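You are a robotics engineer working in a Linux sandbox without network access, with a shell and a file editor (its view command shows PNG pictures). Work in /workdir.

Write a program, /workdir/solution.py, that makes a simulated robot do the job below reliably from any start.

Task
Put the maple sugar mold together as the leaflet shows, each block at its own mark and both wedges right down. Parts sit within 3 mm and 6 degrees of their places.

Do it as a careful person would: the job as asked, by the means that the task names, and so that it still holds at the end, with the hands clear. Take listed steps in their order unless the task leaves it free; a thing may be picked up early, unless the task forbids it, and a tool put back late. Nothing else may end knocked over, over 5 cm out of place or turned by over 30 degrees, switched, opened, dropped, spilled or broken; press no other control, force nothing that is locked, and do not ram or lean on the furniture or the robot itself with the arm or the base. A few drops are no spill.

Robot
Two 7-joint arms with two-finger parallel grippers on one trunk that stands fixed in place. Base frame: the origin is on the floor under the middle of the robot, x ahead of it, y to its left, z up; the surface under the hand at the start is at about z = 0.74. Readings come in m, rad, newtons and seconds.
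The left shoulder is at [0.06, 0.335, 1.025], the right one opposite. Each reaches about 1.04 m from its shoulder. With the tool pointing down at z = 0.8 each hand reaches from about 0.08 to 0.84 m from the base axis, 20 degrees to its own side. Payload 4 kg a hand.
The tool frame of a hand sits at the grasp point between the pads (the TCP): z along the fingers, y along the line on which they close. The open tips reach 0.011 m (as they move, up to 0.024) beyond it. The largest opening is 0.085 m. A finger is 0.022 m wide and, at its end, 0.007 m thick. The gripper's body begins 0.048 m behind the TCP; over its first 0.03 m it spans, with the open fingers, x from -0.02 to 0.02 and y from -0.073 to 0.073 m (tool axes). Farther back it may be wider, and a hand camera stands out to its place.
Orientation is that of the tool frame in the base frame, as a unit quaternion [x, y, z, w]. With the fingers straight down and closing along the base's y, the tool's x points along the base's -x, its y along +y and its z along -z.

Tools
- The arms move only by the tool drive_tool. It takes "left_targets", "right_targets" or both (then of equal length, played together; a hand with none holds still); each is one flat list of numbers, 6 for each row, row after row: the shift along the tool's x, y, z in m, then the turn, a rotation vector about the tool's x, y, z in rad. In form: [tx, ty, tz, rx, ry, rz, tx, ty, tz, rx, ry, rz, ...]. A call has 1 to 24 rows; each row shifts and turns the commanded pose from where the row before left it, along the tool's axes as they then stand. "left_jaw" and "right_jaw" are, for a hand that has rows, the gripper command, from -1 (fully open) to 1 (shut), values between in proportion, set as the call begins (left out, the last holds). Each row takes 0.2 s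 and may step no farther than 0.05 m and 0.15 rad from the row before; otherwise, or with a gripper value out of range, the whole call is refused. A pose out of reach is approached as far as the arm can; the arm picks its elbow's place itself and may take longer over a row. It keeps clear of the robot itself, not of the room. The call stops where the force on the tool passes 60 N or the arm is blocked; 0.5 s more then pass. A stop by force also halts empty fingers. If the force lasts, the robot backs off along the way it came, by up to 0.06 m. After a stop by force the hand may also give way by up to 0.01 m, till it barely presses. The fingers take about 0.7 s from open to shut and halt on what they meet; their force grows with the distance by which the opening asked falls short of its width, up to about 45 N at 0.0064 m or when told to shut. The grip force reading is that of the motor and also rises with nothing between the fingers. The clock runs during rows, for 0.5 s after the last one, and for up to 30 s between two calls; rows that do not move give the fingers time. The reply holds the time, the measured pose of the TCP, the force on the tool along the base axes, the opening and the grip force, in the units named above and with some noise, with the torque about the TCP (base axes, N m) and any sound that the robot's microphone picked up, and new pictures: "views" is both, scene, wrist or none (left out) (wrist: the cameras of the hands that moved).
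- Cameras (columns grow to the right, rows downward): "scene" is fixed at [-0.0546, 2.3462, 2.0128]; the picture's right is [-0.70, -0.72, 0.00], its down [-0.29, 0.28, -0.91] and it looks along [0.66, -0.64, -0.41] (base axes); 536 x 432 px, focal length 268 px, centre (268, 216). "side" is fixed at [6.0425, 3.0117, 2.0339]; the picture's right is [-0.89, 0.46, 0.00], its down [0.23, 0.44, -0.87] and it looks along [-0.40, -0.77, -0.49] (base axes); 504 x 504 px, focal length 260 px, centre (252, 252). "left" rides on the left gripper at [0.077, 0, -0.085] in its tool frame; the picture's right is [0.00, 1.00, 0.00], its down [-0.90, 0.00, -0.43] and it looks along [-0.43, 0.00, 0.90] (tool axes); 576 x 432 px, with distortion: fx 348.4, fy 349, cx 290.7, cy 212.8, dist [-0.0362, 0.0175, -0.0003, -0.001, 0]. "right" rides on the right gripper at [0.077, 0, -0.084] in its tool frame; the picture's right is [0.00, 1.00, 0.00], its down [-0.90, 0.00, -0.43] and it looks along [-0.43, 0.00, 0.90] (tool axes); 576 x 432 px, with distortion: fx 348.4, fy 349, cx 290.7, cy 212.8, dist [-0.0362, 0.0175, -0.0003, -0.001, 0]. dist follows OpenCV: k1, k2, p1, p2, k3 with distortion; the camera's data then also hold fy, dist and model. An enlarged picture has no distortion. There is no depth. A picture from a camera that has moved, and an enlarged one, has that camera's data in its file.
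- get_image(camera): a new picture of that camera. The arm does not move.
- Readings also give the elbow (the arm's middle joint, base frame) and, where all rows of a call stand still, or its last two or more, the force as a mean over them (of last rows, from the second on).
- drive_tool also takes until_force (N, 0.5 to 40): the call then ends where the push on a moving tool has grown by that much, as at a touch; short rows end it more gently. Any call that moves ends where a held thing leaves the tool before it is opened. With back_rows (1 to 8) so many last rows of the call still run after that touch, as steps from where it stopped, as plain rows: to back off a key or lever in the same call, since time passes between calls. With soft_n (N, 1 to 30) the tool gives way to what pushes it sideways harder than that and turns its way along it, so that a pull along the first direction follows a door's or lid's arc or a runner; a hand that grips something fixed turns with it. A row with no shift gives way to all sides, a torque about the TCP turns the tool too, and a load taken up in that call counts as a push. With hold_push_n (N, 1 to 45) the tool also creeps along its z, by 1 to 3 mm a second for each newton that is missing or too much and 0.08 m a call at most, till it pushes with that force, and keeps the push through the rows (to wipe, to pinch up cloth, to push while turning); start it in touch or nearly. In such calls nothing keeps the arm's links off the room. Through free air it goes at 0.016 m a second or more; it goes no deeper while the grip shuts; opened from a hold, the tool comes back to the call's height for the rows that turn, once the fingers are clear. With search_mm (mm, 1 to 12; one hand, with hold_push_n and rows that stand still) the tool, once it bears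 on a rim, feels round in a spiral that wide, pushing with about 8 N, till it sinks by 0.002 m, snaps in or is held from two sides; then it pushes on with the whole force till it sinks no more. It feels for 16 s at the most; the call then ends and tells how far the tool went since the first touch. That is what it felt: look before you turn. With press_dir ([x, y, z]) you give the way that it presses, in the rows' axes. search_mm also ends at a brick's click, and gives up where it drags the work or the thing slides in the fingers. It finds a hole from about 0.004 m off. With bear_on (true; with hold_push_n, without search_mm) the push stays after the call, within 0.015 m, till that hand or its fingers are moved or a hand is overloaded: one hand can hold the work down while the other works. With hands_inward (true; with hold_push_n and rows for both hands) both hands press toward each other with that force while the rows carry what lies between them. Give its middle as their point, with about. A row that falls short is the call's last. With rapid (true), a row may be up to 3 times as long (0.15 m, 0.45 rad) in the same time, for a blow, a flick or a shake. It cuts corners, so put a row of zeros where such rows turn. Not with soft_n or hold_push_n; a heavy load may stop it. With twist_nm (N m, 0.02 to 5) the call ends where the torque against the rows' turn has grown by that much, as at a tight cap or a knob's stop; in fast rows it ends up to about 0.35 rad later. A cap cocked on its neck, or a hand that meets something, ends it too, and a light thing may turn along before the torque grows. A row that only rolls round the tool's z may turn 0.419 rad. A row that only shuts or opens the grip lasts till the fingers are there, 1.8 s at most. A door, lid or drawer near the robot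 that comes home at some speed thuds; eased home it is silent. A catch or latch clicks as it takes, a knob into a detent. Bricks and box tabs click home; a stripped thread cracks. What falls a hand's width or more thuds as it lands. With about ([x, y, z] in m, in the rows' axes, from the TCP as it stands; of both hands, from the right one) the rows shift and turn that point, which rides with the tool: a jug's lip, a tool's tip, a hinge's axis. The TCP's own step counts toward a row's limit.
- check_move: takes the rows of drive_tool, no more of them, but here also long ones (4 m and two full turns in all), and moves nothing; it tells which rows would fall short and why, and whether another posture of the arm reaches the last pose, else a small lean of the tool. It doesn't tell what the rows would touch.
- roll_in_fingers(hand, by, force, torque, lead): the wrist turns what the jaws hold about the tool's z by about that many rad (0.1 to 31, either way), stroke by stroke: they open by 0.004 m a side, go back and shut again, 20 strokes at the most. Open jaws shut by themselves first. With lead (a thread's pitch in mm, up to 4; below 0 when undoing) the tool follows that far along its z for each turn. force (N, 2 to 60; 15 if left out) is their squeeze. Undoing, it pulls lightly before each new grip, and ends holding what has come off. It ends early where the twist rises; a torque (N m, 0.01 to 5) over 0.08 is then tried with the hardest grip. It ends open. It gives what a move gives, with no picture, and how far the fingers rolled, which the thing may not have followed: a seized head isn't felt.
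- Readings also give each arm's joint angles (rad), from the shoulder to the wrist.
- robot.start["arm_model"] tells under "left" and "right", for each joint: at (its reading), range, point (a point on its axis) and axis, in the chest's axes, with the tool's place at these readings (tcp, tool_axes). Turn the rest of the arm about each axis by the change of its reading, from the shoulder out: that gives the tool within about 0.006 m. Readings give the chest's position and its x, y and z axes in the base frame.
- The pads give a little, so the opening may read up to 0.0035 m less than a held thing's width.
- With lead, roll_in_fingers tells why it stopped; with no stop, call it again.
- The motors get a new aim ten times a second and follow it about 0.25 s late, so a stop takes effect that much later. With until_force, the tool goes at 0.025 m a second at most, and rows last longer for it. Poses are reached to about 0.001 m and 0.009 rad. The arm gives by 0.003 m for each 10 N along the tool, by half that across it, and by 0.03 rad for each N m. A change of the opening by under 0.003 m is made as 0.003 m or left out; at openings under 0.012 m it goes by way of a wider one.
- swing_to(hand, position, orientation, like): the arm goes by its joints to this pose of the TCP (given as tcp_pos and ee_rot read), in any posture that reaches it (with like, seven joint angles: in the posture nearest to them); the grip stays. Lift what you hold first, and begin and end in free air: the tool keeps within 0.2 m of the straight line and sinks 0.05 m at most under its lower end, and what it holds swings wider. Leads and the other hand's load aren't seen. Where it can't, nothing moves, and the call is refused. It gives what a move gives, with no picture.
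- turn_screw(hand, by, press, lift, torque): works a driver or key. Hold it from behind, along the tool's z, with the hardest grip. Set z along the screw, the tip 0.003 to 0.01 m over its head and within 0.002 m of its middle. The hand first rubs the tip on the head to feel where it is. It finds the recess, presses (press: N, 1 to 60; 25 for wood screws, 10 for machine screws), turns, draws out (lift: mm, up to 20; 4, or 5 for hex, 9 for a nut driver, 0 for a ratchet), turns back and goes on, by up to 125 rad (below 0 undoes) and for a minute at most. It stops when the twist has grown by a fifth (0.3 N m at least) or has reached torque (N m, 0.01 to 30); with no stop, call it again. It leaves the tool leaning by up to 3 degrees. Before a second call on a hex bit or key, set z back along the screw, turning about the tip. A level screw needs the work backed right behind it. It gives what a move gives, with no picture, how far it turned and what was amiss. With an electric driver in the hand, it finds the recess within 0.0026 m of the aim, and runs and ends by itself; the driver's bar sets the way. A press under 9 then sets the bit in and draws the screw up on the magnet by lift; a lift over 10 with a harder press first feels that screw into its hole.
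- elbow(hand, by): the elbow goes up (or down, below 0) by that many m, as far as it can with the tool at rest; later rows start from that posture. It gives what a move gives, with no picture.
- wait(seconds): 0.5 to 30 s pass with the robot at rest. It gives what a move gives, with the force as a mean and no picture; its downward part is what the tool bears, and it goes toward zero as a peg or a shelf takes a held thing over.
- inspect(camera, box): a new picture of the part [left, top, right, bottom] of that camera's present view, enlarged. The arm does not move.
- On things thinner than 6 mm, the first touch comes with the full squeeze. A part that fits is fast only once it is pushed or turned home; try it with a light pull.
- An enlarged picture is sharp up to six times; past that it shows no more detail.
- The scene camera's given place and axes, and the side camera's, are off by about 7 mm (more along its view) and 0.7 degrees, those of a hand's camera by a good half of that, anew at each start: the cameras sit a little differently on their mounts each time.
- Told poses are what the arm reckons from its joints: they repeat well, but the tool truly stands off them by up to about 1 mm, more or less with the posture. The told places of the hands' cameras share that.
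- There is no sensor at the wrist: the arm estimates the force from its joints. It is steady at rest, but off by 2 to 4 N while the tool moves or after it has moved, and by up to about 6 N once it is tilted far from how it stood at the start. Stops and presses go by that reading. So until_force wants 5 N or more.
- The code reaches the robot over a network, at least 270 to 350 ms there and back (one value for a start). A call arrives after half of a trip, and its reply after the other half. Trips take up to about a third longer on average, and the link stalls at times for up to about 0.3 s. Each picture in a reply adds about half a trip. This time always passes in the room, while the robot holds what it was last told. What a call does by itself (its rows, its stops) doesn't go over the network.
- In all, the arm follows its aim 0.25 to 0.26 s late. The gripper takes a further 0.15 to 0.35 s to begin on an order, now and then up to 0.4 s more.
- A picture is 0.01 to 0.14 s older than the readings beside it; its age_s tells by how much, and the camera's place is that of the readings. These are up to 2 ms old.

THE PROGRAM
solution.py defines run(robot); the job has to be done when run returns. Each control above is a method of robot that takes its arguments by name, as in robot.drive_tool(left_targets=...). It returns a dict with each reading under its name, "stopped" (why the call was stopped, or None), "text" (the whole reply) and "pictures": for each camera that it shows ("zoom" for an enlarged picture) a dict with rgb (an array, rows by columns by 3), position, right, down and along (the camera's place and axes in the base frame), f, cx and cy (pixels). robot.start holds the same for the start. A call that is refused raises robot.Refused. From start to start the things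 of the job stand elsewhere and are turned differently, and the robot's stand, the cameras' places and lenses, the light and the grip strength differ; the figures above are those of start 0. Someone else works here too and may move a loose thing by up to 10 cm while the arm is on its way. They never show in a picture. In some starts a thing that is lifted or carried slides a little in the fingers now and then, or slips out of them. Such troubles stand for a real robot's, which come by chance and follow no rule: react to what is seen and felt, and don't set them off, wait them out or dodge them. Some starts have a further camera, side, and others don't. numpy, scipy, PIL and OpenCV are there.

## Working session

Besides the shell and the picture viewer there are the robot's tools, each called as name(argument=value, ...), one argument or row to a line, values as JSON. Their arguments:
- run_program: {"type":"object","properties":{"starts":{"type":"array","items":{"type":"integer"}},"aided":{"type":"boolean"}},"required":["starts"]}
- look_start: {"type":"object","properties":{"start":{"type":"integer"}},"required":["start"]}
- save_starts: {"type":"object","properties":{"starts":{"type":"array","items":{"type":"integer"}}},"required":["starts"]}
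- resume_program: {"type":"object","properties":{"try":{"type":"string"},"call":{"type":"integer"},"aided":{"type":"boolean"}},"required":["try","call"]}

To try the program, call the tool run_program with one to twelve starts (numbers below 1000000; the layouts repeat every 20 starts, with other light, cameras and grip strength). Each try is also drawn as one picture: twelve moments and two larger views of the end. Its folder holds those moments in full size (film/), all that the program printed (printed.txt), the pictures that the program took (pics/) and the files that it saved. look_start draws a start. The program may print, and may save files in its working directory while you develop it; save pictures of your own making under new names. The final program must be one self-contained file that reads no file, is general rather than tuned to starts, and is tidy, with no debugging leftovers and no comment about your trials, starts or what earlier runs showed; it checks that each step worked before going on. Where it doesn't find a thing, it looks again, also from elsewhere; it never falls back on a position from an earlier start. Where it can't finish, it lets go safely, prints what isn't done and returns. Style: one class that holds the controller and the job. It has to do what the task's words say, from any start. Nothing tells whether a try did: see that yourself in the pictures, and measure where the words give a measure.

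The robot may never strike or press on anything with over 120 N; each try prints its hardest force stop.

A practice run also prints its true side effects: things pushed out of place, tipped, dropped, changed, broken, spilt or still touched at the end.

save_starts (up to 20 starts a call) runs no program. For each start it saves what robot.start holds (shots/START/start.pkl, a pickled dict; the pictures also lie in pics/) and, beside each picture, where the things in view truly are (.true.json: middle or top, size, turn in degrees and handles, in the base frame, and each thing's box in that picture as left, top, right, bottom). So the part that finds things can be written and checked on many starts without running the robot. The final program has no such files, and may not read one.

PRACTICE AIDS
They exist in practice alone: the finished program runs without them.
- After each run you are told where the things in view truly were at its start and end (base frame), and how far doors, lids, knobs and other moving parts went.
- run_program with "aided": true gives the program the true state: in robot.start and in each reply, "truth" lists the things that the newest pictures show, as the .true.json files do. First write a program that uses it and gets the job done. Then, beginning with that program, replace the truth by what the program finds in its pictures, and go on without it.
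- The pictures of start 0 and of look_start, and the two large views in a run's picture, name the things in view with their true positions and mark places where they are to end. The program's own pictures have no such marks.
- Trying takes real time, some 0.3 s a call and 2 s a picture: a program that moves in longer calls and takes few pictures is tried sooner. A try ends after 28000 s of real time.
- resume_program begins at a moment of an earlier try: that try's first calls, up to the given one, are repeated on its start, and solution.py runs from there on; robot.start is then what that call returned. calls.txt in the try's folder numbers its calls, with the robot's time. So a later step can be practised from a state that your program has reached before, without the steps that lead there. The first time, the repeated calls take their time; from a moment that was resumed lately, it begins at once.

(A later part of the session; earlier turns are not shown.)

```bash
cd /workdir && cat src/e_job.py | sed -n 420,920p
```

```text
                for wide in sorted({0.002, slack})]
        best, mistake = max(fits, key=lambda fit: fit.support), np.eye(4)
        if slack > 0.003:
            best, mistake = turned_right([view], shape, best, others)
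        if best.support < 0.5:
            raise RuntimeError(f'the {thing.kind} is not where it was')
        thing.pose = best.pose
        return mistake

    def see_held(self, view, thing):
        """Measures how the thing lies in the fingers, searching ever farther if it has slid."""
        others, pads = self.bodies(), shift(z=tip_depth(thing.width) - 0.007)
        best = kept = fit_pose([view], thing.shape, view.tool @ thing.grip, [0.0015] * 3 + [0.02] * 3, others)

        def merit(fit):
            return fit.support + 0.04 * (fit is kept) - min(0.6 * apart(kept.pose, fit.pose)[1], 0.2)

        for good, slides in ((0.8, itertools.product((0,), (0, 0.005), (0, -7, 7, -15, 15))),
                             (0.6, itertools.product((0, -0.008, 0.008), (0, 0.007, 0.014), range(-45, 46, 10)))):
            if best.support < good:
                guesses = (view.tool @ shift(x, 0, z) @ pads @ turn('y', angle * DEG) @ inverse(pads) @ thing.grip
                           for x, z, angle in slides)
                fits = [fit_pose([view], thing.shape, guess, [0.003] * 3 + [0.04] * 3, others) for guess in guesses]
                fits = [fit for fit in fits if fit.count > 0.5 * kept.count]
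                best = max([best, *fits], key=merit)
        if best.support < 0.4:
            raise RuntimeError(f'the {thing.kind} cannot be made out in the hand')
        thing.pose, thing.grip = best.pose, inverse(view.tool) @ best.pose

    def see_mold(self, view, seat=None):
        """Finds the mold as a whole, and then the parts that the seat fits into."""
        mold, whole, guess = self.mold(), self.mold_shape(), levelled(self.base.pose)
        others = self.bodies(*mold) + self.carried(view.hand)
        fit = fit_pose([view], whole, guess, [0.002] * 3 + [0.003, 0.003, 0.012], others)
        if fit.support < 0.7:
            wider = fit_pose([view], whole, guess, [0.006, 0.006, 0.002, 0.003, 0.003, 0.04], others)
            fit = max(fit, wider, key=lambda each: each.support)
        if fit.support < 0.45:
            raise RuntimeError('the mold is not where it was')
        self.move_mold(fit.pose)
        for mate in filter(None, map(self.at_seat, seat.mates if seat else ())):
            rest = self.bodies(mate) + self.carried(view.hand)
            play = 0.002 if mate.kind == 'yoke' else 0.0006
            spread = [play, play, 0.0002, 0.002, 0.002, 0.005]
            fit = fit_pose([view], mate.shape, self.seat_pose(mate.seat), spread, rest)
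            if fit.support < 0.55 and fit.count > 100:
                raise RuntimeError(f'the {mate.seat.name} is out of its seat')
            mate.pose = fit.pose

    # ------------------------------------------------------------ planning
    # A station is a pose of a part at which a hand takes it or leaves it. A plan is a grasp that suits some stations.

    def pick_station(self, thing):
        return Record(pose=thing.pose, lift=0.6 * HOVER, plays=(0.011, 0.007, 0.004), margin=None, cost=0)

    def seat_stations(self, thing):
        return [Record(pose=self.seat_pose(seat) @ same, lift=seat.gates[0, 0] + 0.02, plays=(0.005, 0.003),
                       margin=None, cost=0, seat=seat, same=same)
                for seat in self.open_seats() if seat.kind == thing.kind for same in SYMMETRIES[thing.kind]]

    def table_stations(self, thing):
        """Random places on the table: the more upright, the lower and the nearer to the open seats, the better."""
        stations, goal = [], self.seat_pose(self.open_seats()[0]) if self.open_seats() else thing.pose
        for resting, _ in itertools.product(RESTINGS, range(250)):
            x, y, yaw = self.rng.uniform((0.32, -0.5, -np.pi), (0.72, 0.5, np.pi))
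            corners = apply(resting, thing.shape.corners)
            pose = shift(x, y, self.table - corners[:, 2].min()) @ turn('z', yaw) @ resting
            cost = 3 * apart(pose, goal)[0] + 2 * (1 - resting[2, 2]) + 20 * np.ptp(corners[:, 2])
            if self.room_to_edge(thing.shape, pose) > 0.05:
                stations.append(Record(pose=pose, lift=0.03, plays=(0.006, 0.003), margin=0.03, cost=cost))
        return stations

    def options(self, thing, *stations):
        """Plans for the thing that are within the arms' range at these stations. A held thing keeps its grasp."""
        hands = [hand for hand in HANDS if self.held[hand] is thing]
        if hands:
            grasps = Record(poses=inverse(thing.grip)[None], widths=[thing.width], costs=np.zeros(1))
            return self.plans_with(thing, grasps, hands, stations)
        return self.plans_with(thing, grasps_for(thing.kind), HANDS, stations)

    def plans_with(self, thing, grasps, hands, stations):
        """The easiest of these grasps for each hand. After setbacks, chance has a say so that others get tried."""
        plans = []
        for hand in hands:
            cost = grasps.costs + self.rng.random(len(grasps.costs)) * min(self.setbacks, 3) * 0.4
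            for station in stations:
                tools = station.pose @ grasps.poses
                effort = (strain(hand, tools) + strain(hand, raised(tools, station.lift))) / 2 + station.cost
                cost = cost + np.where((tools[:, 2, 2] < -0.55) & (np.abs(tools[:, 2, 1]) < 0.55), effort, np.inf)
            plans += [Record(cost=cost[index], hand=hand, thing=thing, stations=stations, openings=None,
                             grasp=grasps.poses[index], width=grasps.widths[index])
                      for index in np.argsort(cost)[:400] if np.isfinite(cost[index])]
        return plans

    def make_room(self, plan):
        """Chooses how far to open at each station. Tight room adds to the plan's cost, and none makes it infinite."""
        thing, others, plan.openings = plan.thing, self.bodies(plan.thing), []
        least = -0.001 if thing is self.held[plan.hand] else 0.001
        for hand in (hand_at(plan.width).unpadded, hand_at(plan.width + 0.008).whole):
            if room_around(hand, plan.grasp, [(thing.shape, np.eye(4))]) < 0.002 + least:
                plan.cost = np.inf
        for station in plan.stations:
            tool = station.pose @ plan.grasp
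            if station.margin and room_around(thing.shape, station.pose, others) < station.margin:
                plan.cost = np.inf
            shut = self.room_for_hand(tool, plan.width, others) if np.isfinite(plan.cost) else -1
            if shut < least:
                plan.cost = np.inf
                return
            rooms = {play: min(shut, *(self.room_for_hand(tool @ shift(z=-back), plan.width + 2 * play, others)
                                       for back in (0, 0.02)))
                     for play in station.plays if plan.width + 2 * play < WIDEST}
            play = max(rooms, key=lambda play: min(rooms[play], 0.004) + 0.3 * play)
            tight = 400 * max(0.0045 - rooms[play], 0) + 30 * (station.plays[0] - play)
            plan.cost += tight if rooms[play] >= least else np.inf
            plan.openings.append(plan.width + 2 * play)

    def choose(self, plans):
        """The cheapest plan that has room for the hand and that the arm can follow."""
        queue = [(plan.cost, index) for index, plan in enumerate(plans)]
        heapq.heapify(queue)
        asked = 0
        while queue and asked < 12:
            index = heapq.heappop(queue)[1]
            plan = plans[index]
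            if plan.openings is None:
                self.make_room(plan)
                if np.isfinite(plan.cost):
                    heapq.heappush(queue, (plan.cost, index))
                continue
            self.park(OTHER[plan.hand])
            asked += 1
            tools = [(station.pose @ plan.grasp, station.lift) for station in plan.stations]
            if all(self.can_work_at(plan.hand, tool, raised(tool, lift)) for tool, lift in tools):
                return plan
        return None

    def plan_pass(self, thing, givers):
        """One of the givers' plans, a plan of the other hand that suits a seat, and the thing's pose as they meet."""
        takers = [plan for station in self.seat_stations(thing)
                  for plan in self.plans_with(thing, grasps_for(thing.kind), HANDS, [station])]
        if not givers or not takers:
            return None
        pairs = self.rng.integers((len(givers), len(takers)), size=(20000, 2))
        pairs = [(givers[one], takers[other]) for one, other in np.unique(pairs, axis=0)]
        pairs = [(giver, taker) for giver, taker in pairs if giver.hand != taker.hand]
        pairs.sort(key=lambda pair: pair[0].cost + pair[1].cost + 2 * self.rng.random())
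        for hand in HANDS:
            if not self.held[hand]:
                self.park(hand)
        asked = 0
        for giver, taker in pairs[:4000]:
            if asked > 12 or not np.isfinite(giver.cost + taker.cost):
                continue
            giving, taking = (hand_at(plan.width + 0.014).whole for plan in (giver, taker))
            if room_around(giving, giver.grasp, [(taking, taker.grasp)], 0.011) < 0.01:
                continue
            for plan in (giver, taker):
                if plan.openings is None:
                    self.make_room(plan)
            meeting = self.meeting_pose(giver, taker) if np.isfinite(giver.cost + taker.cost) else None
            if meeting is not None:
                asked += 1
                tools = [(plan.hand, meeting @ plan.grasp) for plan in (giver, taker)]
                if all(self.can_work_at(hand, tool, tool @ shift(z=-HOVER)) for hand, tool in tools):
                    return giver, taker, meeting
        return None

    def meeting_pose(self, giver, taker):
        """A pose in the air, low over free table, at which both hands hold the thing at ease."""
        shape, count, others = giver.thing.shape, 8000, self.bodies(giver.thing)
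        poses = np.tile(np.eye(4), (count, 1, 1))
        poses[:, :3, :3] = Rotation.from_quat(self.rng.normal(size=(count, 4))).as_matrix()
        middles = self.rng.uniform((0.4, -0.25, self.table + 0.07), (0.66, 0.25, self.table + 0.2), (count, 3))
        poses[:, :3, 3] = middles - poses[:, :3, :3] @ shape.middle
        cost = 8 * middles[:, 2] + (np.abs(apply(inverse(self.base.pose), middles)[:, :2]) < (0.17, 0.1)).all(1)
        for plan in (giver, taker):
            tools = poses @ plan.grasp
            own_side = HANDS[plan.hand] * (wrist_from(plan.hand, tools) + SHOULDER[plan.hand] - middles)[:, 1]
            cost = cost + (strain(plan.hand, tools) + strain(plan.hand, tools @ shift(z=-HOVER))) / 2
            cost = cost + 30 * np.maximum(0.14 - own_side, 0)
        for pose in poses[np.argsort(cost)[:min(40, np.isfinite(cost).sum())]]:
            rooms = [self.room_for_hand(pose @ plan.grasp @ shift(z=-back), plan.width + 0.014, others)
                     for plan in (giver, taker) for back in (0, HOVER)]
            if min(*rooms, self.room_for_part(shape, pose, others)) > 0.02:
                return pose
        return None

    # ------------------------------------------------------------ picking and placing

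    def hover_over(self, plan, opening, others):
        """Goes to where the hand sees the thing between its open jaws, and tells the turn by which it was mistaken."""
        poses = [plan.thing.pose @ plan.grasp @ shift(z=-share * HOVER) for share in (1, 0.8, 0.6)]
        hover = next((pose for pose in poses if np.isfinite(strain(plan.hand, pose))), poses[-1])
        self.travel(plan.hand, hover, opening)
        return self.see_thing(self.picture(plan.hand), plan.thing, 0.006, others)

    def close_on(self, plan, others):
        """Lines the jaws up by sight, feels forward and shuts them on the thing."""
        hand, thing, opening = plan.hand, plan.thing, self.gap(plan.hand)
        self.settle(hand, thing.pose @ plan.grasp @ shift(z=-0.03))
        self.see_thing(self.picture(hand), thing, 0.002, others)
        target = thing.pose @ plan.grasp
        self.settle(hand, target @ shift(z=-0.03))
        if self.feel_toward(hand, target, 9, 0.004) > 0.003:
            raise RuntimeError(f'the fingers met something on the way to the {thing.kind}')
        self.set_gap(hand, 0)
        if abs(self.gap(hand) - plan.width + 0.001) > 0.003:
            self.set_gap(hand, opening)
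            raise RuntimeError(f'the jaws did not close on the {thing.kind} as they should')
        thing.grip = inverse(self.tool[hand]) @ target @ inverse(plan.grasp)
        thing.grip[1, 3] = inverse(plan.grasp)[1, 3]
        thing.width, thing.troubles, self.held[hand] = plan.width, 0, thing

    def grasp(self, plan):
        """Grips a thing that lies on the table. Tells False if a close look shows that the plan no longer suits it."""
        others, expected = self.bodies(plan.thing), plan.thing.pose
        self.hover_over(plan, plan.openings[0], others)
        distance, angle = apart(expected, plan.thing.pose)
        if distance > 0.005 or angle > 0.12:
            return False
        self.close_on(plan, others)
        return True

    def lift(self, hand):
        """Lifts the held thing till it is free, and looks how it lies in the fingers."""
        thing, height = self.held[hand], 0.012
        while height < 0.1 and room_around(thing.shape, raised(thing.pose, height), self.bodies()) < 0.006:
            height += 0.006
        self.drive(hand, glide(self.aim[hand], raised(self.aim[hand], height), step=0.008))
        self.see_held(self.picture(hand), thing)

    def let_go(self, hand, gap):
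        self.held[hand] = None
        self.set_gap(hand, gap)
        self.back_off(hand, 0.06)

    def fetch(self):
        """Picks up a part for an open seat: in a hold that suits the seat if there is one, else in any hold."""
        wanted = [thing for thing in self.loose() if self.seat_stations(thing)]
        if not wanted:
            raise RuntimeError(f'no part for the {self.open_seats()[0].name} is to be seen')
        mold = [(self.mold_shape(), self.base.pose)]
        wanted = [thing for thing in wanted if room_around(thing.shape, thing.pose, mold) < 0.004] or wanted
        plan = self.choose([plan for thing in wanted for station in self.seat_stations(thing)
                            for plan in self.options(thing, self.pick_station(thing), station)])
        for thing in wanted if not plan else ():
            picks = self.options(thing, self.pick_station(thing))
            passing = self.plan_pass(thing, picks)
            plan = passing and self.choose([passing[0]]) or self.choose([pick for pick in picks if pick.cost < np.inf])
            if plan:
                break
        if not plan:
            self.trouble_spot = wanted[0].pose[:3, 3]
            raise RuntimeError(f'the {wanted[0].kind} cannot be gripped where it lies')
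        if self.grasp(plan):
            self.lift(plan.hand)

    def deliver(self, hand):
        """Sets the held part into a seat. If the hold suits none, the other hand takes it, or it is put down."""
        thing = self.held[hand]
        if thing.troubles < 2:
            plan = self.choose([plan for station in self.seat_stations(thing) for plan in self.options(thing, station)])
            if plan:
                return self.set_in(plan)
            passing = self.plan_pass(thing, self.options(thing))
            if passing:
                return self.hand_over(*passing)
        self.put_down(hand)

    def hand_over(self, giver, taker, meeting):
        """Passes the held thing to the other hand in the air."""
        thing = giver.thing
        self.park(taker.hand)
        self.travel(giver.hand, meeting @ giver.grasp)
        self.see_held(self.picture(giver.hand), thing)
        others = self.bodies() + self.hand_body(giver.hand)
        mistake = self.hover_over(taker, taker.width + 0.016, others)
        taker.grasp, thing.grip = inverse(mistake) @ taker.grasp, inverse(self.tool[giver.hand]) @ thing.pose
        self.close_on(taker, others)
        self.let_go(giver.hand, giver.width + 0.012)
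        self.park(giver.hand)
        self.see_held(self.picture(taker.hand), thing)

    def put_down(self, hand):
        """Sets the held thing on a free part of the table."""
        thing = self.held[hand]
        plan = self.choose([plan for station in self.table_stations(thing) for plan in self.options(thing, station)])
        if not plan:
            raise RuntimeError(f'there is no place to put the {thing.kind} down')
        target = plan.stations[0].pose @ plan.grasp
        self.travel(hand, raised(target, 0.03))
        self.feel_toward(hand, raised(target, -0.006), 7, 0.004)
        self.let_go(hand, plan.openings[0])
        self.trouble_spot = thing.pose[:3, 3]

    def lay_down(self, hand):
        """Lowers the held thing where it is until it bears on something, and lets go."""
        self.feel_toward(hand, raised(self.aim[hand], self.table - self.aim[hand][2, 3]), 7, 0.005)
        self.let_go(hand, self.gap(hand) + 0.01)

    def sight(self, hand, seat):
        view = self.picture(hand)
        self.see_held(view, self.held[hand])
        self.see_mold(view, seat)

    def insert(self, hand, seat):
        """Lowers the held part through the seat's gates, lining it up by sight at each and feeling its way down."""
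        thing, (push, proud) = self.held[hand], FITS[seat.kind]

        def tool_for(height, x=0, y=0):
            return shift(*self.base.pose[:3, :3] @ (x, y, height)) @ self.seat_pose(seat) @ inverse(thing.grip)

        def reached(floor):
            self.sight(hand, seat)
            heights = self.offset_from(seat, thing)[:, 2]
            return heights.mean() < max(floor, 0) + proud and np.ptp(heights) < 0.004

        self.travel(hand, tool_for(seat.gates[0, 0] + 0.018, *seat.gates[0, 1:]))
        self.sight(hand, seat)
        floors = [*(seat.gates[1:, 0] + 0.004), seat.release or -0.002 - push / 4000]
        for (height, *aside), floor in zip(seat.gates, floors):
            for number in range(3):
                if number or height == seat.gates[0, 0]:
                    self.settle(hand, tool_for(height + 0.006, *aside))
                    self.sight(hand, seat)
                above, below = tool_for(height + 0.004, *aside), tool_for(height - 0.0041, *aside)
                self.settle(hand, above)
                way = swayed(glide(above, below, step=0.00025), self.base.pose[:3, 0])
                self.drive(hand, way + glide(below, tool_for(floor, *aside), step=0.002), until_force=push)
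                if reached(floor):
                    break
                if seat.kind not in ('yoke', 'wedge'):
                    self.feel_round(hand)
                    if reached(floor):
                        break
            else:
                raise RuntimeError(f'the {seat.name} does not go in')

    def set_in(self, plan):
        """Sets the held part into the plan's seat and lets go."""
        hand, thing, (station,) = plan.hand, plan.thing, plan.stations
        thing.grip, thing.pose = thing.grip @ station.same, thing.pose @ station.same
        self.insert(hand, station.seat)
        self.let_go(hand, plan.openings[0])
        if not station.seat.release:
            self.check_seat(hand, thing, station.seat)

    def press_home(self, thing, seat):
        """Presses a part that stands in its seat right down with the shut fingertips."""
        plan = self.choose(self.options(thing, self.pick_station(thing)))
        if not plan:
            raise RuntimeError(f'the {seat.name} cannot be reached')

        def on_top(height):
            top = apply(self.seat_pose(seat), (0, 0, thing.shape.high[2] + height))
            return pose_of(top, (thing.pose @ plan.grasp)[:3, :3]) @ shift(z=-tip_depth(0))

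        self.travel(plan.hand, on_top(0.06), 0)
        self.see_mold(self.picture(plan.hand), seat)
        self.settle(plan.hand, on_top(seat.release + 0.012))
        self.feel_toward(plan.hand, on_top(-0.006), 15)
        self.back_off(plan.hand, 0.06)
        self.set_gap(plan.hand, 0.05)
        self.check_seat(plan.hand, thing, seat)

    def check_seat(self, hand, thing, seat):
        """Looks whether the part that was just let go sits right."""
        view = self.picture(hand)
        self.see_mold(view, seat)
        if not self.seen_seated([view], thing, seat):
            raise RuntimeError(f'the {seat.name} does not sit right')
        self.mark_seated(thing, seat)
        self.setbacks = 0

    # ------------------------------------------------------------ the base

    def base_strain(self, pose):
        """How far the seats would lie beyond easy reach of the hands on their parts' sides, with the base so."""
        worst = 0.0
        for seat in itertools.chain(*self.steps):
            side = np.mean([thing.pose[1, 3] for thing in self.things if thing.kind == seat.kind] or [0])
            offset = (pose @ seat.pose)[:2, 3] - SHOULDER['left' if side > 0 else 'right'][:2]
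            worst = max(worst, np.linalg.norm(offset) - 0.67)
        return worst

    def draw_base_near(self):
        """Slides the base by its end wall to where all its seats are within easy reach."""
        base, start, others = self.base, self.base.pose, self.bodies(*self.mold())
        needed = min(0.012, room_around(base.shape, start, others) - 0.001)
        self.base_moves += 1

        def clear(one, other):
            return all(room_around(base.shape, pose, others) > needed for pose in glide(one, other, None, 0.02, 0.1))

        def somewhere(middle, spread):
            x, y, yaw = self.rng.normal(middle, spread)
            return nudged(start, [x - start[0, 3], y - start[1, 3], 0, 0, 0, yaw])

        ends = [somewhere((0.48, 0.0, 0), (0.06, 0.05, 0.4)) for _ in range(800)]
        ends = [end for end in ends if self.base_strain(end) <= 0 and self.room_to_edge(base.shape, end) > 0.025]
        ends.sort(key=lambda end: np.dot(apart(start, end), (1, 0.1)))
        ends = [end for end in ends if room_around(base.shape, end, others) > 0.02][:25]
        stops = [start] + [somewhere((start[0, 3] - 0.05, start[1, 3], 0), (0.05, 0.015, 0.25)) for _ in range(60)]
        ways = ((stop, end) for stop in stops if clear(start, stop) for end in ends if clear(stop, end))
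        for stop, end in itertools.islice(ways, 6):
            goal = Record(pose=end, lift=0.04, plays=(0.005, 0.003), margin=None, cost=0)
            plan = self.choose(self.options(base, self.pick_station(base), goal))
            if plan:
                if self.grasp(plan):
                    self.slide_base(plan, [stop, end])
                return

    def slide_base(self, plan, corners):
        """Draws the gripped base over the table through these poses, and lets go."""
        hand, base = plan.hand, self.base
        tools = [self.aim[hand], *(corner @ inverse(base.pose) @ self.aim[hand] for corner in corners)]
        try:
            self.held[hand] = None
            self.drive(hand, [pose for ends in zip(tools, tools[1:]) for pose in glide(*ends, None, 0.01, 0.04)])
        finally:
            self.move_mold(self.tool[hand] @ base.grip)
            self.let_go(hand, plan.openings[1])
        self.see_mold(self.picture(hand))

    # ------------------------------------------------------------ the whole job

    def recover(self):
        """Backs off from where something went wrong, and looks until everything is accounted for again.

        When setbacks go on, the loose parts are all sought afresh.
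        """
        spot, self.trouble_spot = self.trouble_spot, None
        for hand in (self.active, OTHER[self.active]):
            if self.tool[hand][2, 3] < self.table + 0.13:
                self.back_off(hand, 0.06)
        views = self.look_round(spot) if self.base else []
        if self.setbacks in (4, 7):
            for thing in self.loose():
                if thing.kind not in FITTINGS:
                    self.forget(thing)
        if self.mold_lost or set(self.missing()) - set(FITTINGS):
            self.survey(views)

    def check_whole(self):
        """Looks over the finished mold from several sides. A part that is not in its seat leaves that seat open."""
        if not self.look_round(self.base.pose[:3, 3]):
            raise RuntimeError('the finished mold cannot be looked over')
        self.done = not self.mold_lost and not self.open_seats()

    def advance(self):
        """Does what the state of things calls for next."""
        holders = [hand for hand in HANDS if self.held[hand]]
        if self.trouble_spot is not None:
            self.recover()
        elif self.mold_lost:
            self.survey()
            if self.mold_lost:
                raise RuntimeError('the base is not to be seen')
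        elif holders:
            self.deliver(holders[0])
        elif not self.open_seats():
            self.check_whole()
        elif self.started_part():
            self.press_home(*self.started_part())
        elif len(self.mold()) == 1 and self.base_moves < 3 and self.base_strain(self.base.pose) > 0.015:
            self.draw_base_near()
        else:
            self.fetch()

    def clear_hands(self):
        """Puts down whatever is still held, and draws both hands away."""
        for hand in (self.active, OTHER[self.active]):
            for step in (self.put_down, self.lay_down, self.park):
                if self.held[hand] or step == self.park:
                    with suppress(RuntimeError, self.robot.Refused):
                        step(hand)

    def build(self):
        """Works on until the mold is whole or setbacks follow each other without end, and says how it stands."""
        for _ in range(160):
            if self.done or self.setbacks > 9:
                break
            try:
                self.advance()
            except (RuntimeError, self.robot.Refused) as trouble:
                print(f'Setback: {trouble}.')
                self.setbacks += 1
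                if self.trouble_spot is None:
                    self.trouble_spot = (self.tool[self.active] @ shift(z=0.03))[:3, 3]
                for thing in filter(None, self.held.values()):
                    thing.troubles += 1
        self.clear_hands()
        empty = [seat.name for seat in itertools.chain(*self.steps) if not self.at_seat(seat.name)]
        print('The mold is put together.' if self.done else f'Not done: {", ".join(empty) or "the last check"}.')


def run(robot):
    MoldBuilder(robot).build()
```

```bash
cd /workdir && cat src/b_parts.py && cat dev/make.sh dev/lg.sh dev/show.py dev/ed.py dev/common.py
```

```text
# ---------------------------------------------------------------- the kit (millimetres, origins at the foot)

PLATE = 18                      # height of the base's plate
MIDLINE = 3.5                   # the mold's middle, across the base
PINS = [(x, MIDLINE + y) for x in (-113, 113) for y in (-37, 37)]
MARKS = {'tree': -58, 'heart': 0, 'star': 58}
BOARD = 11                      # height of the boards on which the parts wait


def motif(name, scale=1.0, at=(0, 0, 16)):
    """Outline of a block's picture."""
    if name == 'tree':
        half = np.array([(0, 19), (7, 7.7), (3.6, 7.7), (10.8, -2.5), (5.5, -2.5), (14, -13), (2.2, -13), (2.2, -19)])
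        outline = np.vstack([half, half[:0:-1] * (-1, 1)])
    elif name == 'star':
        angles = np.arange(10) * np.pi / 5
        outline = np.c_[np.sin(angles), np.cos(angles)] * np.tile([19.5, 8.7], 5)[:, None] - (0, 1.5)
    else:
        t = np.arange(24) * np.pi / 12
        height = 13 * np.cos(t) - 5 * np.cos(2 * t) - 2 * np.cos(3 * t) - np.cos(4 * t)
        outline = 1.08 * np.c_[16 * np.sin(t) ** 3, height + 2.4]
    return np.c_[outline * scale, np.zeros(len(outline))] + at


def base_shape():
    studs = [bevelled(span(x, 20), span(MIDLINE, 20), (0, PLATE + 7), 1) for x in MARKS.values()]
    studs.append(bevelled(span(-87, 8), span(MIDLINE, 64.5), (0, 63), 1))
    studs = [np.maximum(stud, (-999, -999, PLATE)) for stud in studs]
    pins = [np.vstack([ring(x, y, PLATE + z, r, 12) for z, r in ((0, 4), (13, 4), (17, 2))]) for x, y in PINS]
    marks = [motif(name, 0.47, (x, -56, PLATE)) for name, x in MARKS.items()]
    return make_shape('base', [box(span(0, 285.3), span(0, 137.4), (2, PLATE))], studs + pins, marks)


def side_shape():
    lands = np.reshape([-101.3, *(edge for x in (-87, -29, 29, 87) for edge in span(x, 9.3)), 101.3], (5, 2))
    solids = [box(span(0, 202.6), (-9, 4), (0, 45))] + [box(xs, (4, 9), (0, 45)) for xs in lands]
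    for end in (-1, 1):
        solids += [box((101.3 * end, 124.7 * end), (-9, 9), (0, 39)), box((124.7 * end, 135 * end), (-9, 9), (0, 45))]
    return make_shape('side', solids, outlines=[ring(x, 0, 39, 4.7) for x in (-113, 113)])


def yoke_shape():
    across = span(0, 22)
    legs = [np.vstack([box(across, (51 * end, 63 * end), (6, 26)), box(across, (54 * end, 63 * end), [0])])
            for end in (-1, 1)]
    return make_shape('yoke', [box(across, span(0, 126), (26, 44)), *legs], step=1.5, sanding=0.05,
                      outlines=[rectangle(span(0, 11.3), span(-46.7, 9.5), 44)])


def wedge_shape():
    stem = np.vstack([box(span(0, 10), span(0, 7.9), (12.5, 40)), box(span(0, 10), span(0, 2), [0])])
    return make_shape('wedge', smooth=[stem, bevelled(span(0, 22), span(0, 14), (40, 58), 1.3)], step=1)


def divider_shape():
    slab = np.vstack([box(span(0, 8), span(0, 64.6), (4, 60)), box(span(0, 8), span(0, 58.6), [0])])
    return make_shape('divider', [slab], step=1.5)


def block_shape(name):
    slab = box(span(0, 48.2), span(0, 54), (0, 16))
    return make_shape(name, [slab], outlines=[motif(name)], relief=3, step=1.5, sanding=0.05)


def board_shape(name, length, width, rack):
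    return make_shape(name, [box(span(0, length), span(0, width), (4, BOARD)), box(*rack)], step=4)


def leaflet_shape():
    easel = np.vstack([box(span(0, 420), span(0, 193), [0]), box(span(0, 420), span(0, 2), [265])])
    return make_shape('leaflet', [easel], step=6)


SHAPES = {shape.kind: shape for shape in (
    base_shape(), side_shape(), yoke_shape(), wedge_shape(), divider_shape(), leaflet_shape(), *map(block_shape, MARKS),
    board_shape('frame board', 285, 225, (span(0, 120), span(85, 30), (BOARD, 41))),
    board_shape('print board', 225, 200, (span(0, 150), span(45, 80), (BOARD, 25))),
)}
FITTINGS = ('leaflet', 'frame board', 'print board')
FLAT = ('base', 'mold', *FITTINGS)      # these always stand level on the table
STOCK = {'base': 1, 'leaflet': 1, 'print board': 1, 'frame board': 1, 'side': 2, 'divider': 3,
         'tree': 1, 'heart': 1, 'star': 1, 'wedge': 2, 'yoke': 2}

# Turns that leave a part looking the same.
SYMMETRIES = {kind: [np.eye(4)] + [turn('z', np.pi)] * (kind in ('wedge', 'divider')) for kind in SHAPES}

# The faces on which a part can rest, upright first.
RESTINGS = [turn(axis, angle * DEG) for axis, angle in zip('yyyxxy', (0, 90, -90, 90, -90, 180))]

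# The push in newtons with which a kind goes in, and how far in metres it may seem to stand proud in the hand.
FITS = {'side': (10, 0.003), 'divider': (12, 0.006), 'yoke': (10, 0.0025), 'wedge': (8, 0.007),
        **dict.fromkeys(MARKS, (20, 0.002))}


def make_seat(name, kind, place, gates, mates=(), follow=1.0, reverse=False, release=0):
    """A part's place on the base.

    The gates are the heights above it at which the part enters something, each with a sideways allowance. The mates
    are the seats of the parts that it fits into; across the base, it follows this share of their offset. With a
    release, the part is let go that high and then pressed home.
    """
    return Record(name=name, kind=kind, pose=shift(*np.multiply(place, MM)) @ turn('z', np.pi * reverse),
                  gates=np.multiply(gates, MM), mates=mates, follow=follow, release=release * MM)


def leaflet_steps():
    """The seats, grouped and ordered as in the leaflet."""
    ends, sides = {'tree-end': -113, 'star-end': 113}, ('marked-edge side', 'plain-edge side')
    return [
        [make_seat(f'{kind} block', kind, (x, MIDLINE, PLATE), [(45, 1.5, 0)] * (kind == 'tree') + [(7, 0, 0)])
         for kind, x in MARKS.items()],
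        [make_seat(name, 'side', (0, MIDLINE + 37 * way, PLATE), [(45, 0, way), (17, 0, 0.7 * way)], reverse=way > 0)
         for name, way in zip(sides, (-1, 1))],
        [make_seat(f'divider after the {kind}', 'divider', (x + 29, MIDLINE, PLATE), [(45, 0, 0)], sides)
         for kind, x in MARKS.items()],
        [make_seat(f'{end} yoke', 'yoke', (x, -0.4, PLATE + 13), [(26, 0, 0.7), (6, 0, 0)], sides)
         for end, x in ends.items()],
        # A wedge enters midway between its yoke's leg and the side. Pushed in by the hand, it would tip the yoke.
        [make_seat(f'{end} wedge', 'wedge', (x, -47.1, PLATE + 17), [(40, 0, 0.5)], [f'{end} yoke'], 0.5, release=22)
         for end, x in ends.items()],
    ]


# ---------------------------------------------------------------- the hand (tool frame)

DOWN = turn('y', np.pi)         # fingers down, camera toward the robot
WIDEST = 0.085


def tip_depth(gap):
    """How far the fingertips reach beyond the TCP at this opening."""
    return np.sqrt(0.0575 ** 2 - (gap / 2 - 0.0055) ** 2) - 0.033


def pad_solid(face, tip, side, thickness=6.5):
    profile = [(x, tip - z) for x, z in ((11, 37.5), (11, 4), (9.8, 1.2), (7, 0))]
    return np.array([(x * flip, side * y, z) for x, z in profile for flip in (-1, 1) for y in (face, face + thickness)])


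def hand_solids(gap):
    """Fingers, links, body, camera and wrist at this opening, in millimetres."""
    face, tip = gap / 2 / MM, tip_depth(gap) / MM
    solids = []
    for side in (-1, 1):
        back = [(6.5, 6), (9.5, 6), (13.5, 13), (13.5, 40), (6.5, 40)]
        links = [(face + 1, tip - 39), (face + 16, tip - 37), (face + 31, tip - 45), (48 + 0.6 * face, -90),
                 (0, -90), (min(face, 12), -50)]
        solids += [pad_solid(face, tip, side),
                   np.array([(x, side * (face + y), tip - z) for y, z in back for x in (-8, 8)]),
                   np.array([(x, side * y, z) for y, z in links for x in (-19, 19)])]
    return solids + [box((-20, 20), (-40, 40), (-70, -48)), box((-52, 40), (-20, 20), (-120, -76)),
                     np.vstack([ring(0, 0, z, 47, 8) for z in (-72, -350)]),
                     box((40, 102), (-18, 18), (-120, -76)), box((40, 85), (-47, 47), (-170, -125))]


@lru_cache(maxsize=None)
def hand_parts(millimetres):
    solids = hand_solids(millimetres * MM)
    return Record(whole=make_shape('hand', solids, step=5), jaws=make_shape('hand', solids[:7], step=20),
                  unpadded=make_shape('hand', [solids[index] for index in (2, 5, 6, 7, 8, 9, 10)], step=5))


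def hand_at(gap):
    """The whole hand, the jaws that its camera sees, and what lies behind the fingers, at this opening."""
    return hand_parts(int(np.clip(round(gap / MM), 0, 85)))


# Where a kind can be gripped: the middle and size of a box, a cost for each axis along which the jaws may close,
# and a cost for each centimetre between the grip and the box's middle.
HANDLES = {
    'base': [((-87, MIDLINE, 42), (8, 64.5, 42), {1: 0, 0: 1}, 0.1)],
    'side': [((0, 0, 22.5), (200, 18, 45), {1: 0, 2: 0.5}, 0.25)],
    'yoke': [((0, 0, 35), (22, 126, 18), {0: 0, 2: 0.5}, 0.1)],
    'wedge': [((0, 0, 49), (22, 14, 18), {0: 0, 1: 1}, 0.5), ((0, 0, 25), (10, 7.9, 24), {0: 0.5, 1: 0.5}, 0.2)],
    'divider': [((0, 0, 30), (8, 64.6, 60), {0: 0, 1: 1, 2: 1}, 0.3)],
    **{kind: [((0, 0, 8), (48.2, 54, 16), {0: 0, 1: 0}, 0.5)] for kind in MARKS},
}


def grasps_across(middle, size, axis, lever_cost):
    """Tool poses that grip a box across one axis, each with a cost that favours broad, balanced holds."""
    closing = np.eye(3)[axis]
    face = box(*([0] if index == axis else np.arange(0.5, length) - length / 2 for index, length in enumerate(size)))
    for angle in np.arange(0, 360, 15) * DEG:
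        approach = cv2.Rodrigues(closing * angle)[0] @ np.roll(closing, 1)
        lateral = np.cross(closing, approach)
        across, along = face @ lateral, face @ approach
        count = int((across.max() - 4) / 6)
        for offset, depth in itertools.product(np.arange(-count, count + 1) * 6, (5, 7, 9, 11, 14, 18, 23)):
            band = np.abs(across - offset) < 10
            tip = along[band].min() + depth
            touched = face[band & (along < tip)]
            if len(touched) >= 45:
                tcp = (middle + offset * lateral + tip * approach) * MM - tip_depth(size[axis] * MM) * approach
                cost = 2.5 * np.exp(-len(touched) / 200) + lever_cost * np.linalg.norm(touched.mean(0)) / 10
                yield from ((pose_of(tcp, np.c_[flip * lateral, flip * closing, approach]), cost) for flip in (1, -1))


@lru_cache(maxsize=None)
def grasps_for(kind):
    """Tool poses in the part's frame, with the widths gripped and the costs."""
    grasps = [(pose, size[axis] * MM, cost + extra)
              for middle, size, axes, lever_cost in HANDLES[kind] for axis, extra in axes.items()
              for pose, cost in grasps_across(middle, size, axis, lever_cost)]
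    poses, widths, costs = map(np.array, zip(*grasps))
    return Record(poses=poses, widths=widths, costs=costs)


# ---------------------------------------------------------------- the arms

HANDS = {'left': 1, 'right': -1}
SHOULDER = {hand: np.array([0.06, 0.335 * way, 1.025]) for hand, way in HANDS.items()}
UPPER_ARM, FOREARM = 0.42, 0.315
WRIST_LENGTH = 0.31             # from the wrist's middle to the TCP
ARM_LENGTH = 0.728              # from the shoulder to the wrist's middle, nearly stretched


def wrist_from(hand, poses):
    """Where the wrist stands from the shoulder for one or many tool poses."""
    return poses[..., :3, 3] - WRIST_LENGTH * poses[..., :3, 2] - SHOULDER[hand]


def heading(poses):
    """How far the tool is turned about the vertical, whatever its lean."""
    return np.arctan2(-poses[..., 1, 0] - poses[..., 0, 1], poses[..., 1, 1] - poses[..., 0, 0])


def bearing(hand, poses):
    wrist = wrist_from(hand, poses)
    return np.arctan2(wrist[..., 1], wrist[..., 0])


def wrist_angles(hand, poses):
    """With the elbow up: the wrist's bend, the sine of its downward part, and the last joint's angle."""
    wrist = wrist_from(hand, poses)
    stretch = np.linalg.norm(wrist, axis=-1, keepdims=True)
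    corner = np.arccos(np.clip((stretch ** 2 + FOREARM ** 2 - UPPER_ARM ** 2) / (2 * stretch * FOREARM), -1, 1))
    pitch, ahead = np.arcsin(wrist[..., 2:] / stretch) - corner, unit(wrist * [1, 1, 0])
    forearm, below = (ahead * np.cos(angle) + UP * np.sin(angle) for angle in (pitch, pitch - np.pi / 2))
    x, y, z = ((poses[..., :3, axis] * forearm).sum(-1) for axis in range(3))
    return np.arccos(np.clip(z, -1, 1)), (poses[..., :3, 2] * below).sum(-1), np.arctan2(-HANDS[hand] * y, x)


def strain(hand, poses):
    """A cost for tool poses: it grows near the arm's limits, and is infinite beyond them."""
    stretch = np.linalg.norm(wrist_from(hand, poses), axis=-1)
    lean = np.arccos(np.clip(-poses[..., 2, 2], -1, 1))
    bend, droop, roll = wrist_angles(hand, poses)
    excesses = ((30, stretch - ARM_LENGTH + 0.03), (20, 0.34 - stretch), (8, bend - 1.75), (4, 0.15 - droop),
                (1.5, np.abs(roll) - 2.35), (4, np.abs(roll) - 2.85))
    cost = (lean / (25 * DEG)) ** 1.5 + sum(weight * np.maximum(excess, 0) for weight, excess in excesses)
    return np.where((stretch < ARM_LENGTH) & (stretch > 0.26), cost, np.inf)


def upright(pose):
    """The tool pose without its lean."""
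    return shift(*pose[:3, 3]) @ turn('z', heading(pose)) @ DOWN


def glide(start, end, spin=None, step=0.04, swivel=0.14):
    """Evenly spaced poses from start (left out) to end, turning about the vertical by spin on the way."""
    spin = wrapped(heading(end) - heading(start)) if spin is None else spin
    rest = twist_between(start, turn('z', -spin) @ end)[3:]
    way = end[:3, 3] - start[:3, 3]
    count = int(np.ceil(max(np.linalg.norm(way) / step, (abs(spin) + np.linalg.norm(rest)) / swivel, 1)))
    return [nudged(nudged(start, np.r_[way, rest] * share), np.r_[0, 0, 0, 0, 0, spin * share])
            for share in np.arange(1, count + 1) / count]


def way_through(corners, spin):
    """Poses from the first corner (left out) through the others, turning by spin on the middle stretch."""
    stretches = list(zip(corners, corners[1:]))
    return [pose for index, (start, end) in enumerate(stretches)
            for pose in glide(start, end, spin if index == len(stretches) // 2 else None)]


def swayed(poses, direction):
    """The poses moved a little to and fro, with which a part slips past a rim that it just misses."""
    return [raised(pose, 0.0011 * np.sin(index * np.pi / 4), direction) for index, pose in enumerate(poses)]


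def rows_through(poses):
    """The drive rows that lead from the first pose through the others."""
    return [twist_between(np.eye(4), inverse(one) @ other) for one, other in zip(poses, poses[1:])]
#!/bin/sh
# make.sh [final | run start call]
cd /workdir; cat src/[a-e]_*.py > solution.py
if [ "$1" != final ]; then
  cat dev/debug_tail.py >> solution.py
  if [ -n "$3" ]; then echo "RESUME = '/workdir/runs/$(printf %03d $1)_start$2/state$3.pkl'" >> solution.py; else echo "RESUME = None" >> solution.py; fi
fi
python -m py_compile solution.py && wc -l solution.py
#!/bin/sh
f=$(ls -d /workdir/runs/$(printf %03d $1)_start$2)/log.txt
sed -e 's/stopped in row \([0-9]*\) ([a-z]* hand): the force on the tool changed by as much.*/TOUCH\1/' -e 's/; the commanded pose.*//' -e 's/stopped in row [0-9]* ([a-z]* hand)://' -e 's/ gap / g/' -e 's/  */ /g' -e 's/\[ /[/g' $f | cut -c1-230
# show.py run start [raw] n n n
exec(open('/workdir/dev/common.py').read())
r,s=map(int,sys.argv[1:3]); ims=[]
for a in sys.argv[3:]:
    v=runview(r,s,int(a.strip('r'))); k=1.3
    im=overlay(v,[] if 'r' in a else [(SHAPES[b[0]],b[1]) for b in v.bodies],k)[::-1,::-1].copy(); cv2.putText(im,a,(5,25),0,.8,(255,255,255),2); ims.append(im)
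save(ims,min(3,len(ims)) if len(ims)!=4 else 2,'/workdir/pics/t.jpg',rot=False)
def edit(f,*pairs):
    p='/workdir/'+f; s=open(p).read()
    for a,b in zip(pairs[::2],pairs[1::2]):
        assert s.count(a)==1,(s.count(a),a)
        s=s.replace(a,b)
    open(p,'w').write(s)
def method(name,new,f='src/e_job.py',indent='    '):
    import re
    p='/workdir/'+f; s=open(p).read()
    a=s.index('\n'+indent+'def '+name+'(')+1
    m=re.compile(r'\n\n+(?='+indent+r'[^ \n])|\n\n+(?=[^ \n])').search(s,a)
    b=m.start() if m else len(s.rstrip('\n'))
    s=s[:a]+new.strip('\n')+s[b:] if new.strip() else s[:a].rstrip('\n')+s[b:]
    open(p,'w').write(s)
def function(f,name,new): method(name,new,f,'')
import sys,json,glob,pickle,os
src=''.join(open(f).read() for f in sorted(glob.glob('/workdir/src/[a-e]*.py')))
exec(src)
from PIL import Image
np.set_printoptions(precision=2,suppress=True,linewidth=170)
def view_from(p):
    cam=pose_of(p['position'],Rotation.from_matrix(np.array([p['right'],p['down'],p['along']]).T).as_matrix())
    rgb=p['rgb']; c=np.array([p['cx'],p['cy']])-0.5
    if 'dist' in p:
        K=np.array([[p['f'],0,c[0]],[0,p['fy'],c[1]],[0,0,1]]); K2=K.copy(); K2[1,1]=p['f']
        rgb=cv2.undistort(rgb,K,np.array(p['dist']),None,K2)
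    return Record(rgb=rgb,image=cv2.GaussianBlur(rgb.astype(np.float32),(0,0),0.7),camera=cam,told=cam,shares=None,focal=p['f'],centre=c,hand_bodies=[])
def load_pkl(f): return view_from(pickle.load(open(f,'rb'))[0])
def load_png(f):
    p=json.load(open(f[:-4]+'.json')); p['rgb']=np.array(Image.open(f).convert('RGB')); return view_from(p)
def overlay(view,bodies,k=2):
    im=cv2.resize(view.rgb,None,fx=k,fy=k,interpolation=cv2.INTER_CUBIC)
    for sh,po in bodies:
        P=apply(po,sh.points); ok=unobstructed(view,apply(po,sh.probes),list(bodies)+list(view.hand_bodies))&(np.einsum('nki,ni->nk',sh.normals,sh.points-apply(inverse(po),view.camera[:3,3])).prod(1)<=0)
        for u in project(view,P[ok]):
            if np.abs(u).max()<5000: cv2.circle(im,tuple(np.rint(((u+.5)*k-.5)*16).astype(int).tolist()),12,(0,255,255),-1,cv2.LINE_AA,4)
    return im
def save(ims,cols,out,rot=True):
    h=max(i.shape[0] for i in ims); w=max(i.shape[1] for i in ims)
    W=np.zeros((h*((len(ims)+cols-1)//cols),w*cols,3),np.uint8)
    for i,im in enumerate(ims):
        if rot: im=im[::-1,::-1]
        W[(i//cols)*h:(i//cols)*h+im.shape[0],(i%cols)*w:(i%cols)*w+im.shape[1]]=im
    Image.fromarray(W).save(out,quality=90)
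def P(x,y,z,yaw): return shift(x,y,z)@turn('z',yaw*DEG)
def rectify(view,plane,xs,ys,res=0.2):
    X,Y=np.meshgrid(np.arange(xs[0],xs[1],res),np.arange(ys[1],ys[0],-res))
    u=project(view,apply(plane,np.stack([X,Y,0*X],-1)*MM)).astype(np.float32)
    return cv2.remap(view.rgb,u,None,cv2.INTER_CUBIC)
def gridded(view,plane,xs,ys,res=0.2,g=10):
    im=rectify(view,plane,xs,ys,res); ov=im.copy()
    for x in np.arange(np.ceil(xs[0]/g)*g,xs[1],g):
        u=int(round((x-xs[0])/res)); cv2.line(ov,(u,0),(u,im.shape[0]),(0,255,255),1); cv2.putText(im,'%d'%x,(u+2,12),0,0.4,(255,255,255),1); cv2.putText(ov,'%d'%x,(u+2,12),0,0.4,(255,255,255),1)
    for y in np.arange(np.ceil(ys[0]/g)*g,ys[1],g):
        v=int(round((ys[1]-y)/res)); cv2.line(ov,(0,v),(im.shape[1],v),(0,255,255),1); cv2.putText(im,'%d'%y,(2,v-2),0,0.4,(255,255,255),1); cv2.putText(ov,'%d'%y,(2,v-2),0,0.4,(255,255,255),1)
    return cv2.addWeighted(im,.65,ov,.35,0)
from scipy.spatial import cKDTree
def dimfit(build,params,groups,iters=5,free=None,show=None,spread=[.004]*3+[.01]*3):
    """groups: list of [views, pose, others]"""
    names=free or list(params)
    for it in range(iters):
        sh=build(**params); D=[]
        for n in names:
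            s2=build(**{**params,n:params[n]+0.01}); d,i=cKDTree(np.c_[s2.points,np.abs(s2.directions)*1e-3]).query(np.c_[sh.points,np.abs(sh.directions)*1e-3]); dd=(s2.points[i]-sh.points)/0.01; dd[d>5e-5]=0; D.append(dd)
        D=np.stack(D,2); K=len(names); N=K+6*len(groups)
        A=[];b=[];w=[]
        for g,G in enumerate(groups):
            r=fit_pose(G[0],sh,G[1],spread,G[2] if len(G)>2 else (),search=it==0); G[1]=r.pose
            if it==iters-1: print(' support %.2f'%r.support,end='')
            for v in G[0]:
                ch,st,sl=edge_profiles(v,sh,r.pose,G[2] if len(G)>2 else (),8,5000)
                off,wt=nearest_edges(st,np.zeros(len(ch)))
                row=np.zeros((len(ch),N)); row[:,:K]=np.einsum('ni,nik->nk',sl[:,:3]@r.pose[:3,:3],D[ch]); row[:,K+6*g:K+6*g+6]=sl
                A.append(row);b.append(off);w.append(wt)
        A=np.vstack(A);b=np.concatenate(b);w=np.concatenate(w);x=np.zeros(N)
        pr=np.r_[np.ones(K)*0.5,np.tile(np.array(spread)**-2.,len(groups))]
        for wd in (3,2,1.5,1,1):
            t=w/(1+((b-A@x)/wd)**2)**2; H=(A.T*t)@A+np.diag(pr); x=np.linalg.solve(H,A.T@(t*b))
        for i,n in enumerate(names): params[n]+=x[i]
        for g,G in enumerate(groups): G[1]=nudged(G[1],x[K+6*g:K+6*g+6])
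    sd=np.sqrt(np.diag(np.linalg.inv(H)))
    print('\n',', '.join('%s %.2f(%.2f)'%(n,params[n],sd[i]) for i,n in enumerate(names)))
    return build(**params)
def L(r,*ns): return [load_pkl(glob.glob(f'/workdir/runs/{r:03d}_*/{n}.pkl')[0]) for n in ns]
def dataset(s):
    f=f'/workdir/runs/007_start{s}/views.pkl' if s else '/workdir/runs/006_start0/views.pkl'
    V=pickle.load(open(f,'rb'))[:11]; out=[]; truth=[]
    for p in V:
        v=view_from(p); v.hand=p['hand']; v.tool=p['tool']; v.gap=p['gap']; out.append(v)
        for t in p.get('truth') or []:
            if not any(t['name']==u['name'] and np.abs(np.subtract(t['centre'],u['centre'])).max()<.004 for u in truth): truth.append(t)
    return out,truth
NAMES={'mold base':'base','tree block':'tree','heart block':'heart','star block':'star','divider':'divider','mold side':'side','yoke':'yoke','wedge':'wedge','mold frame board':'frame board','mold print board':'print board'}
def truth_pose(t):
    sh=SHAPES[NAMES[t['name']]]
    return P(*t['centre'],t['yaw'])@shift(*(-(sh.low+sh.high)/2))
STARTS=[0,2,4,6,7,10,14,16,17]
def reference():
    R=pickle.load(open('/workdir/dev/ref.pkl','rb'))
    H=make_shape("hand",smooth=hand_solids(.085)[:7],step=50)
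    for V,_ in R.values():
        for v in V: v.image=cv2.GaussianBlur(v.rgb.astype(np.float32),(0,0),0.7); v.hand_bodies=[(H,v.tool)]; v.shares=None
    return R
def layout(s):
    T=[]
    for f in sorted(glob.glob(f'/workdir/shots/{s}/pics/*.true.json')):
        d=json.load(open(f)); d=d if isinstance(d,list) else d.get('things',d)
        for t in d:
            if 'centre' in t and not any(t['name']==u['name'] and np.abs(np.subtract(t['centre'],u['centre'])).max()<.004 for u in T): T.append(t)
    return T
def plan_image(bodies,label='',k=420):
    im=np.full((int(k*.95),int(k*1.3),3),255,np.uint8)
    uv=lambda p:np.c_[(0.65-p[:,1])*k,(1.1-p[:,0])*k].astype(np.int32)
    col={'base':(230,180,100),'side':(190,80,50),'yoke':(70,40,20),'wedge':(255,0,255),'divider':(200,140,0),'leaflet':(200,200,200),'tree':(0,160,0),'heart':(255,0,0),'star':(220,220,0)}
    for n,p in sorted(bodies,key=lambda b:'board' not in b[0]):
        for i,so in enumerate(SHAPES[n].solids):
            h=cv2.convexHull(uv(apply(p,so))); cv2.fillConvexPoly(im,h,col.get(n,(150,180,220)))
            if n=='base' or 'board' in n: cv2.polylines(im,[h],True,(0,0,0))
    for g in (1,-1): cv2.circle(im,tuple(uv(np.array([[.06,.335*g]]))[0].tolist()),int(.70*k),(0,0,255))
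    cv2.putText(im,label,(5,20),0,.7,(0,0,0),2); return im
def rundir(r,s): return (glob.glob(f'/workdir/runs/{r:03d}_start{s}') or glob.glob(f'/workdir/runs/{r:03d}_start{s}_*'))[0]
def runview(r,s,n):
    d=rundir(r,s); f=sorted(glob.glob(d+'/pics/*_zoom.png'),key=lambda f:int(os.path.basename(f).split('_')[0]))[n-1]; p=pickle.load(open(d+'/v%03d.pkl'%n,'rb'))
    rgb=np.array(Image.open(f).convert('RGB')); v=Record(rgb=rgb,shares=None,image=cv2.GaussianBlur(rgb.astype(np.float32),(0,0),0.7),**p)
    v.hand_bodies=[(hand_at(v.gap).jaws,v.tool)]; return v
```

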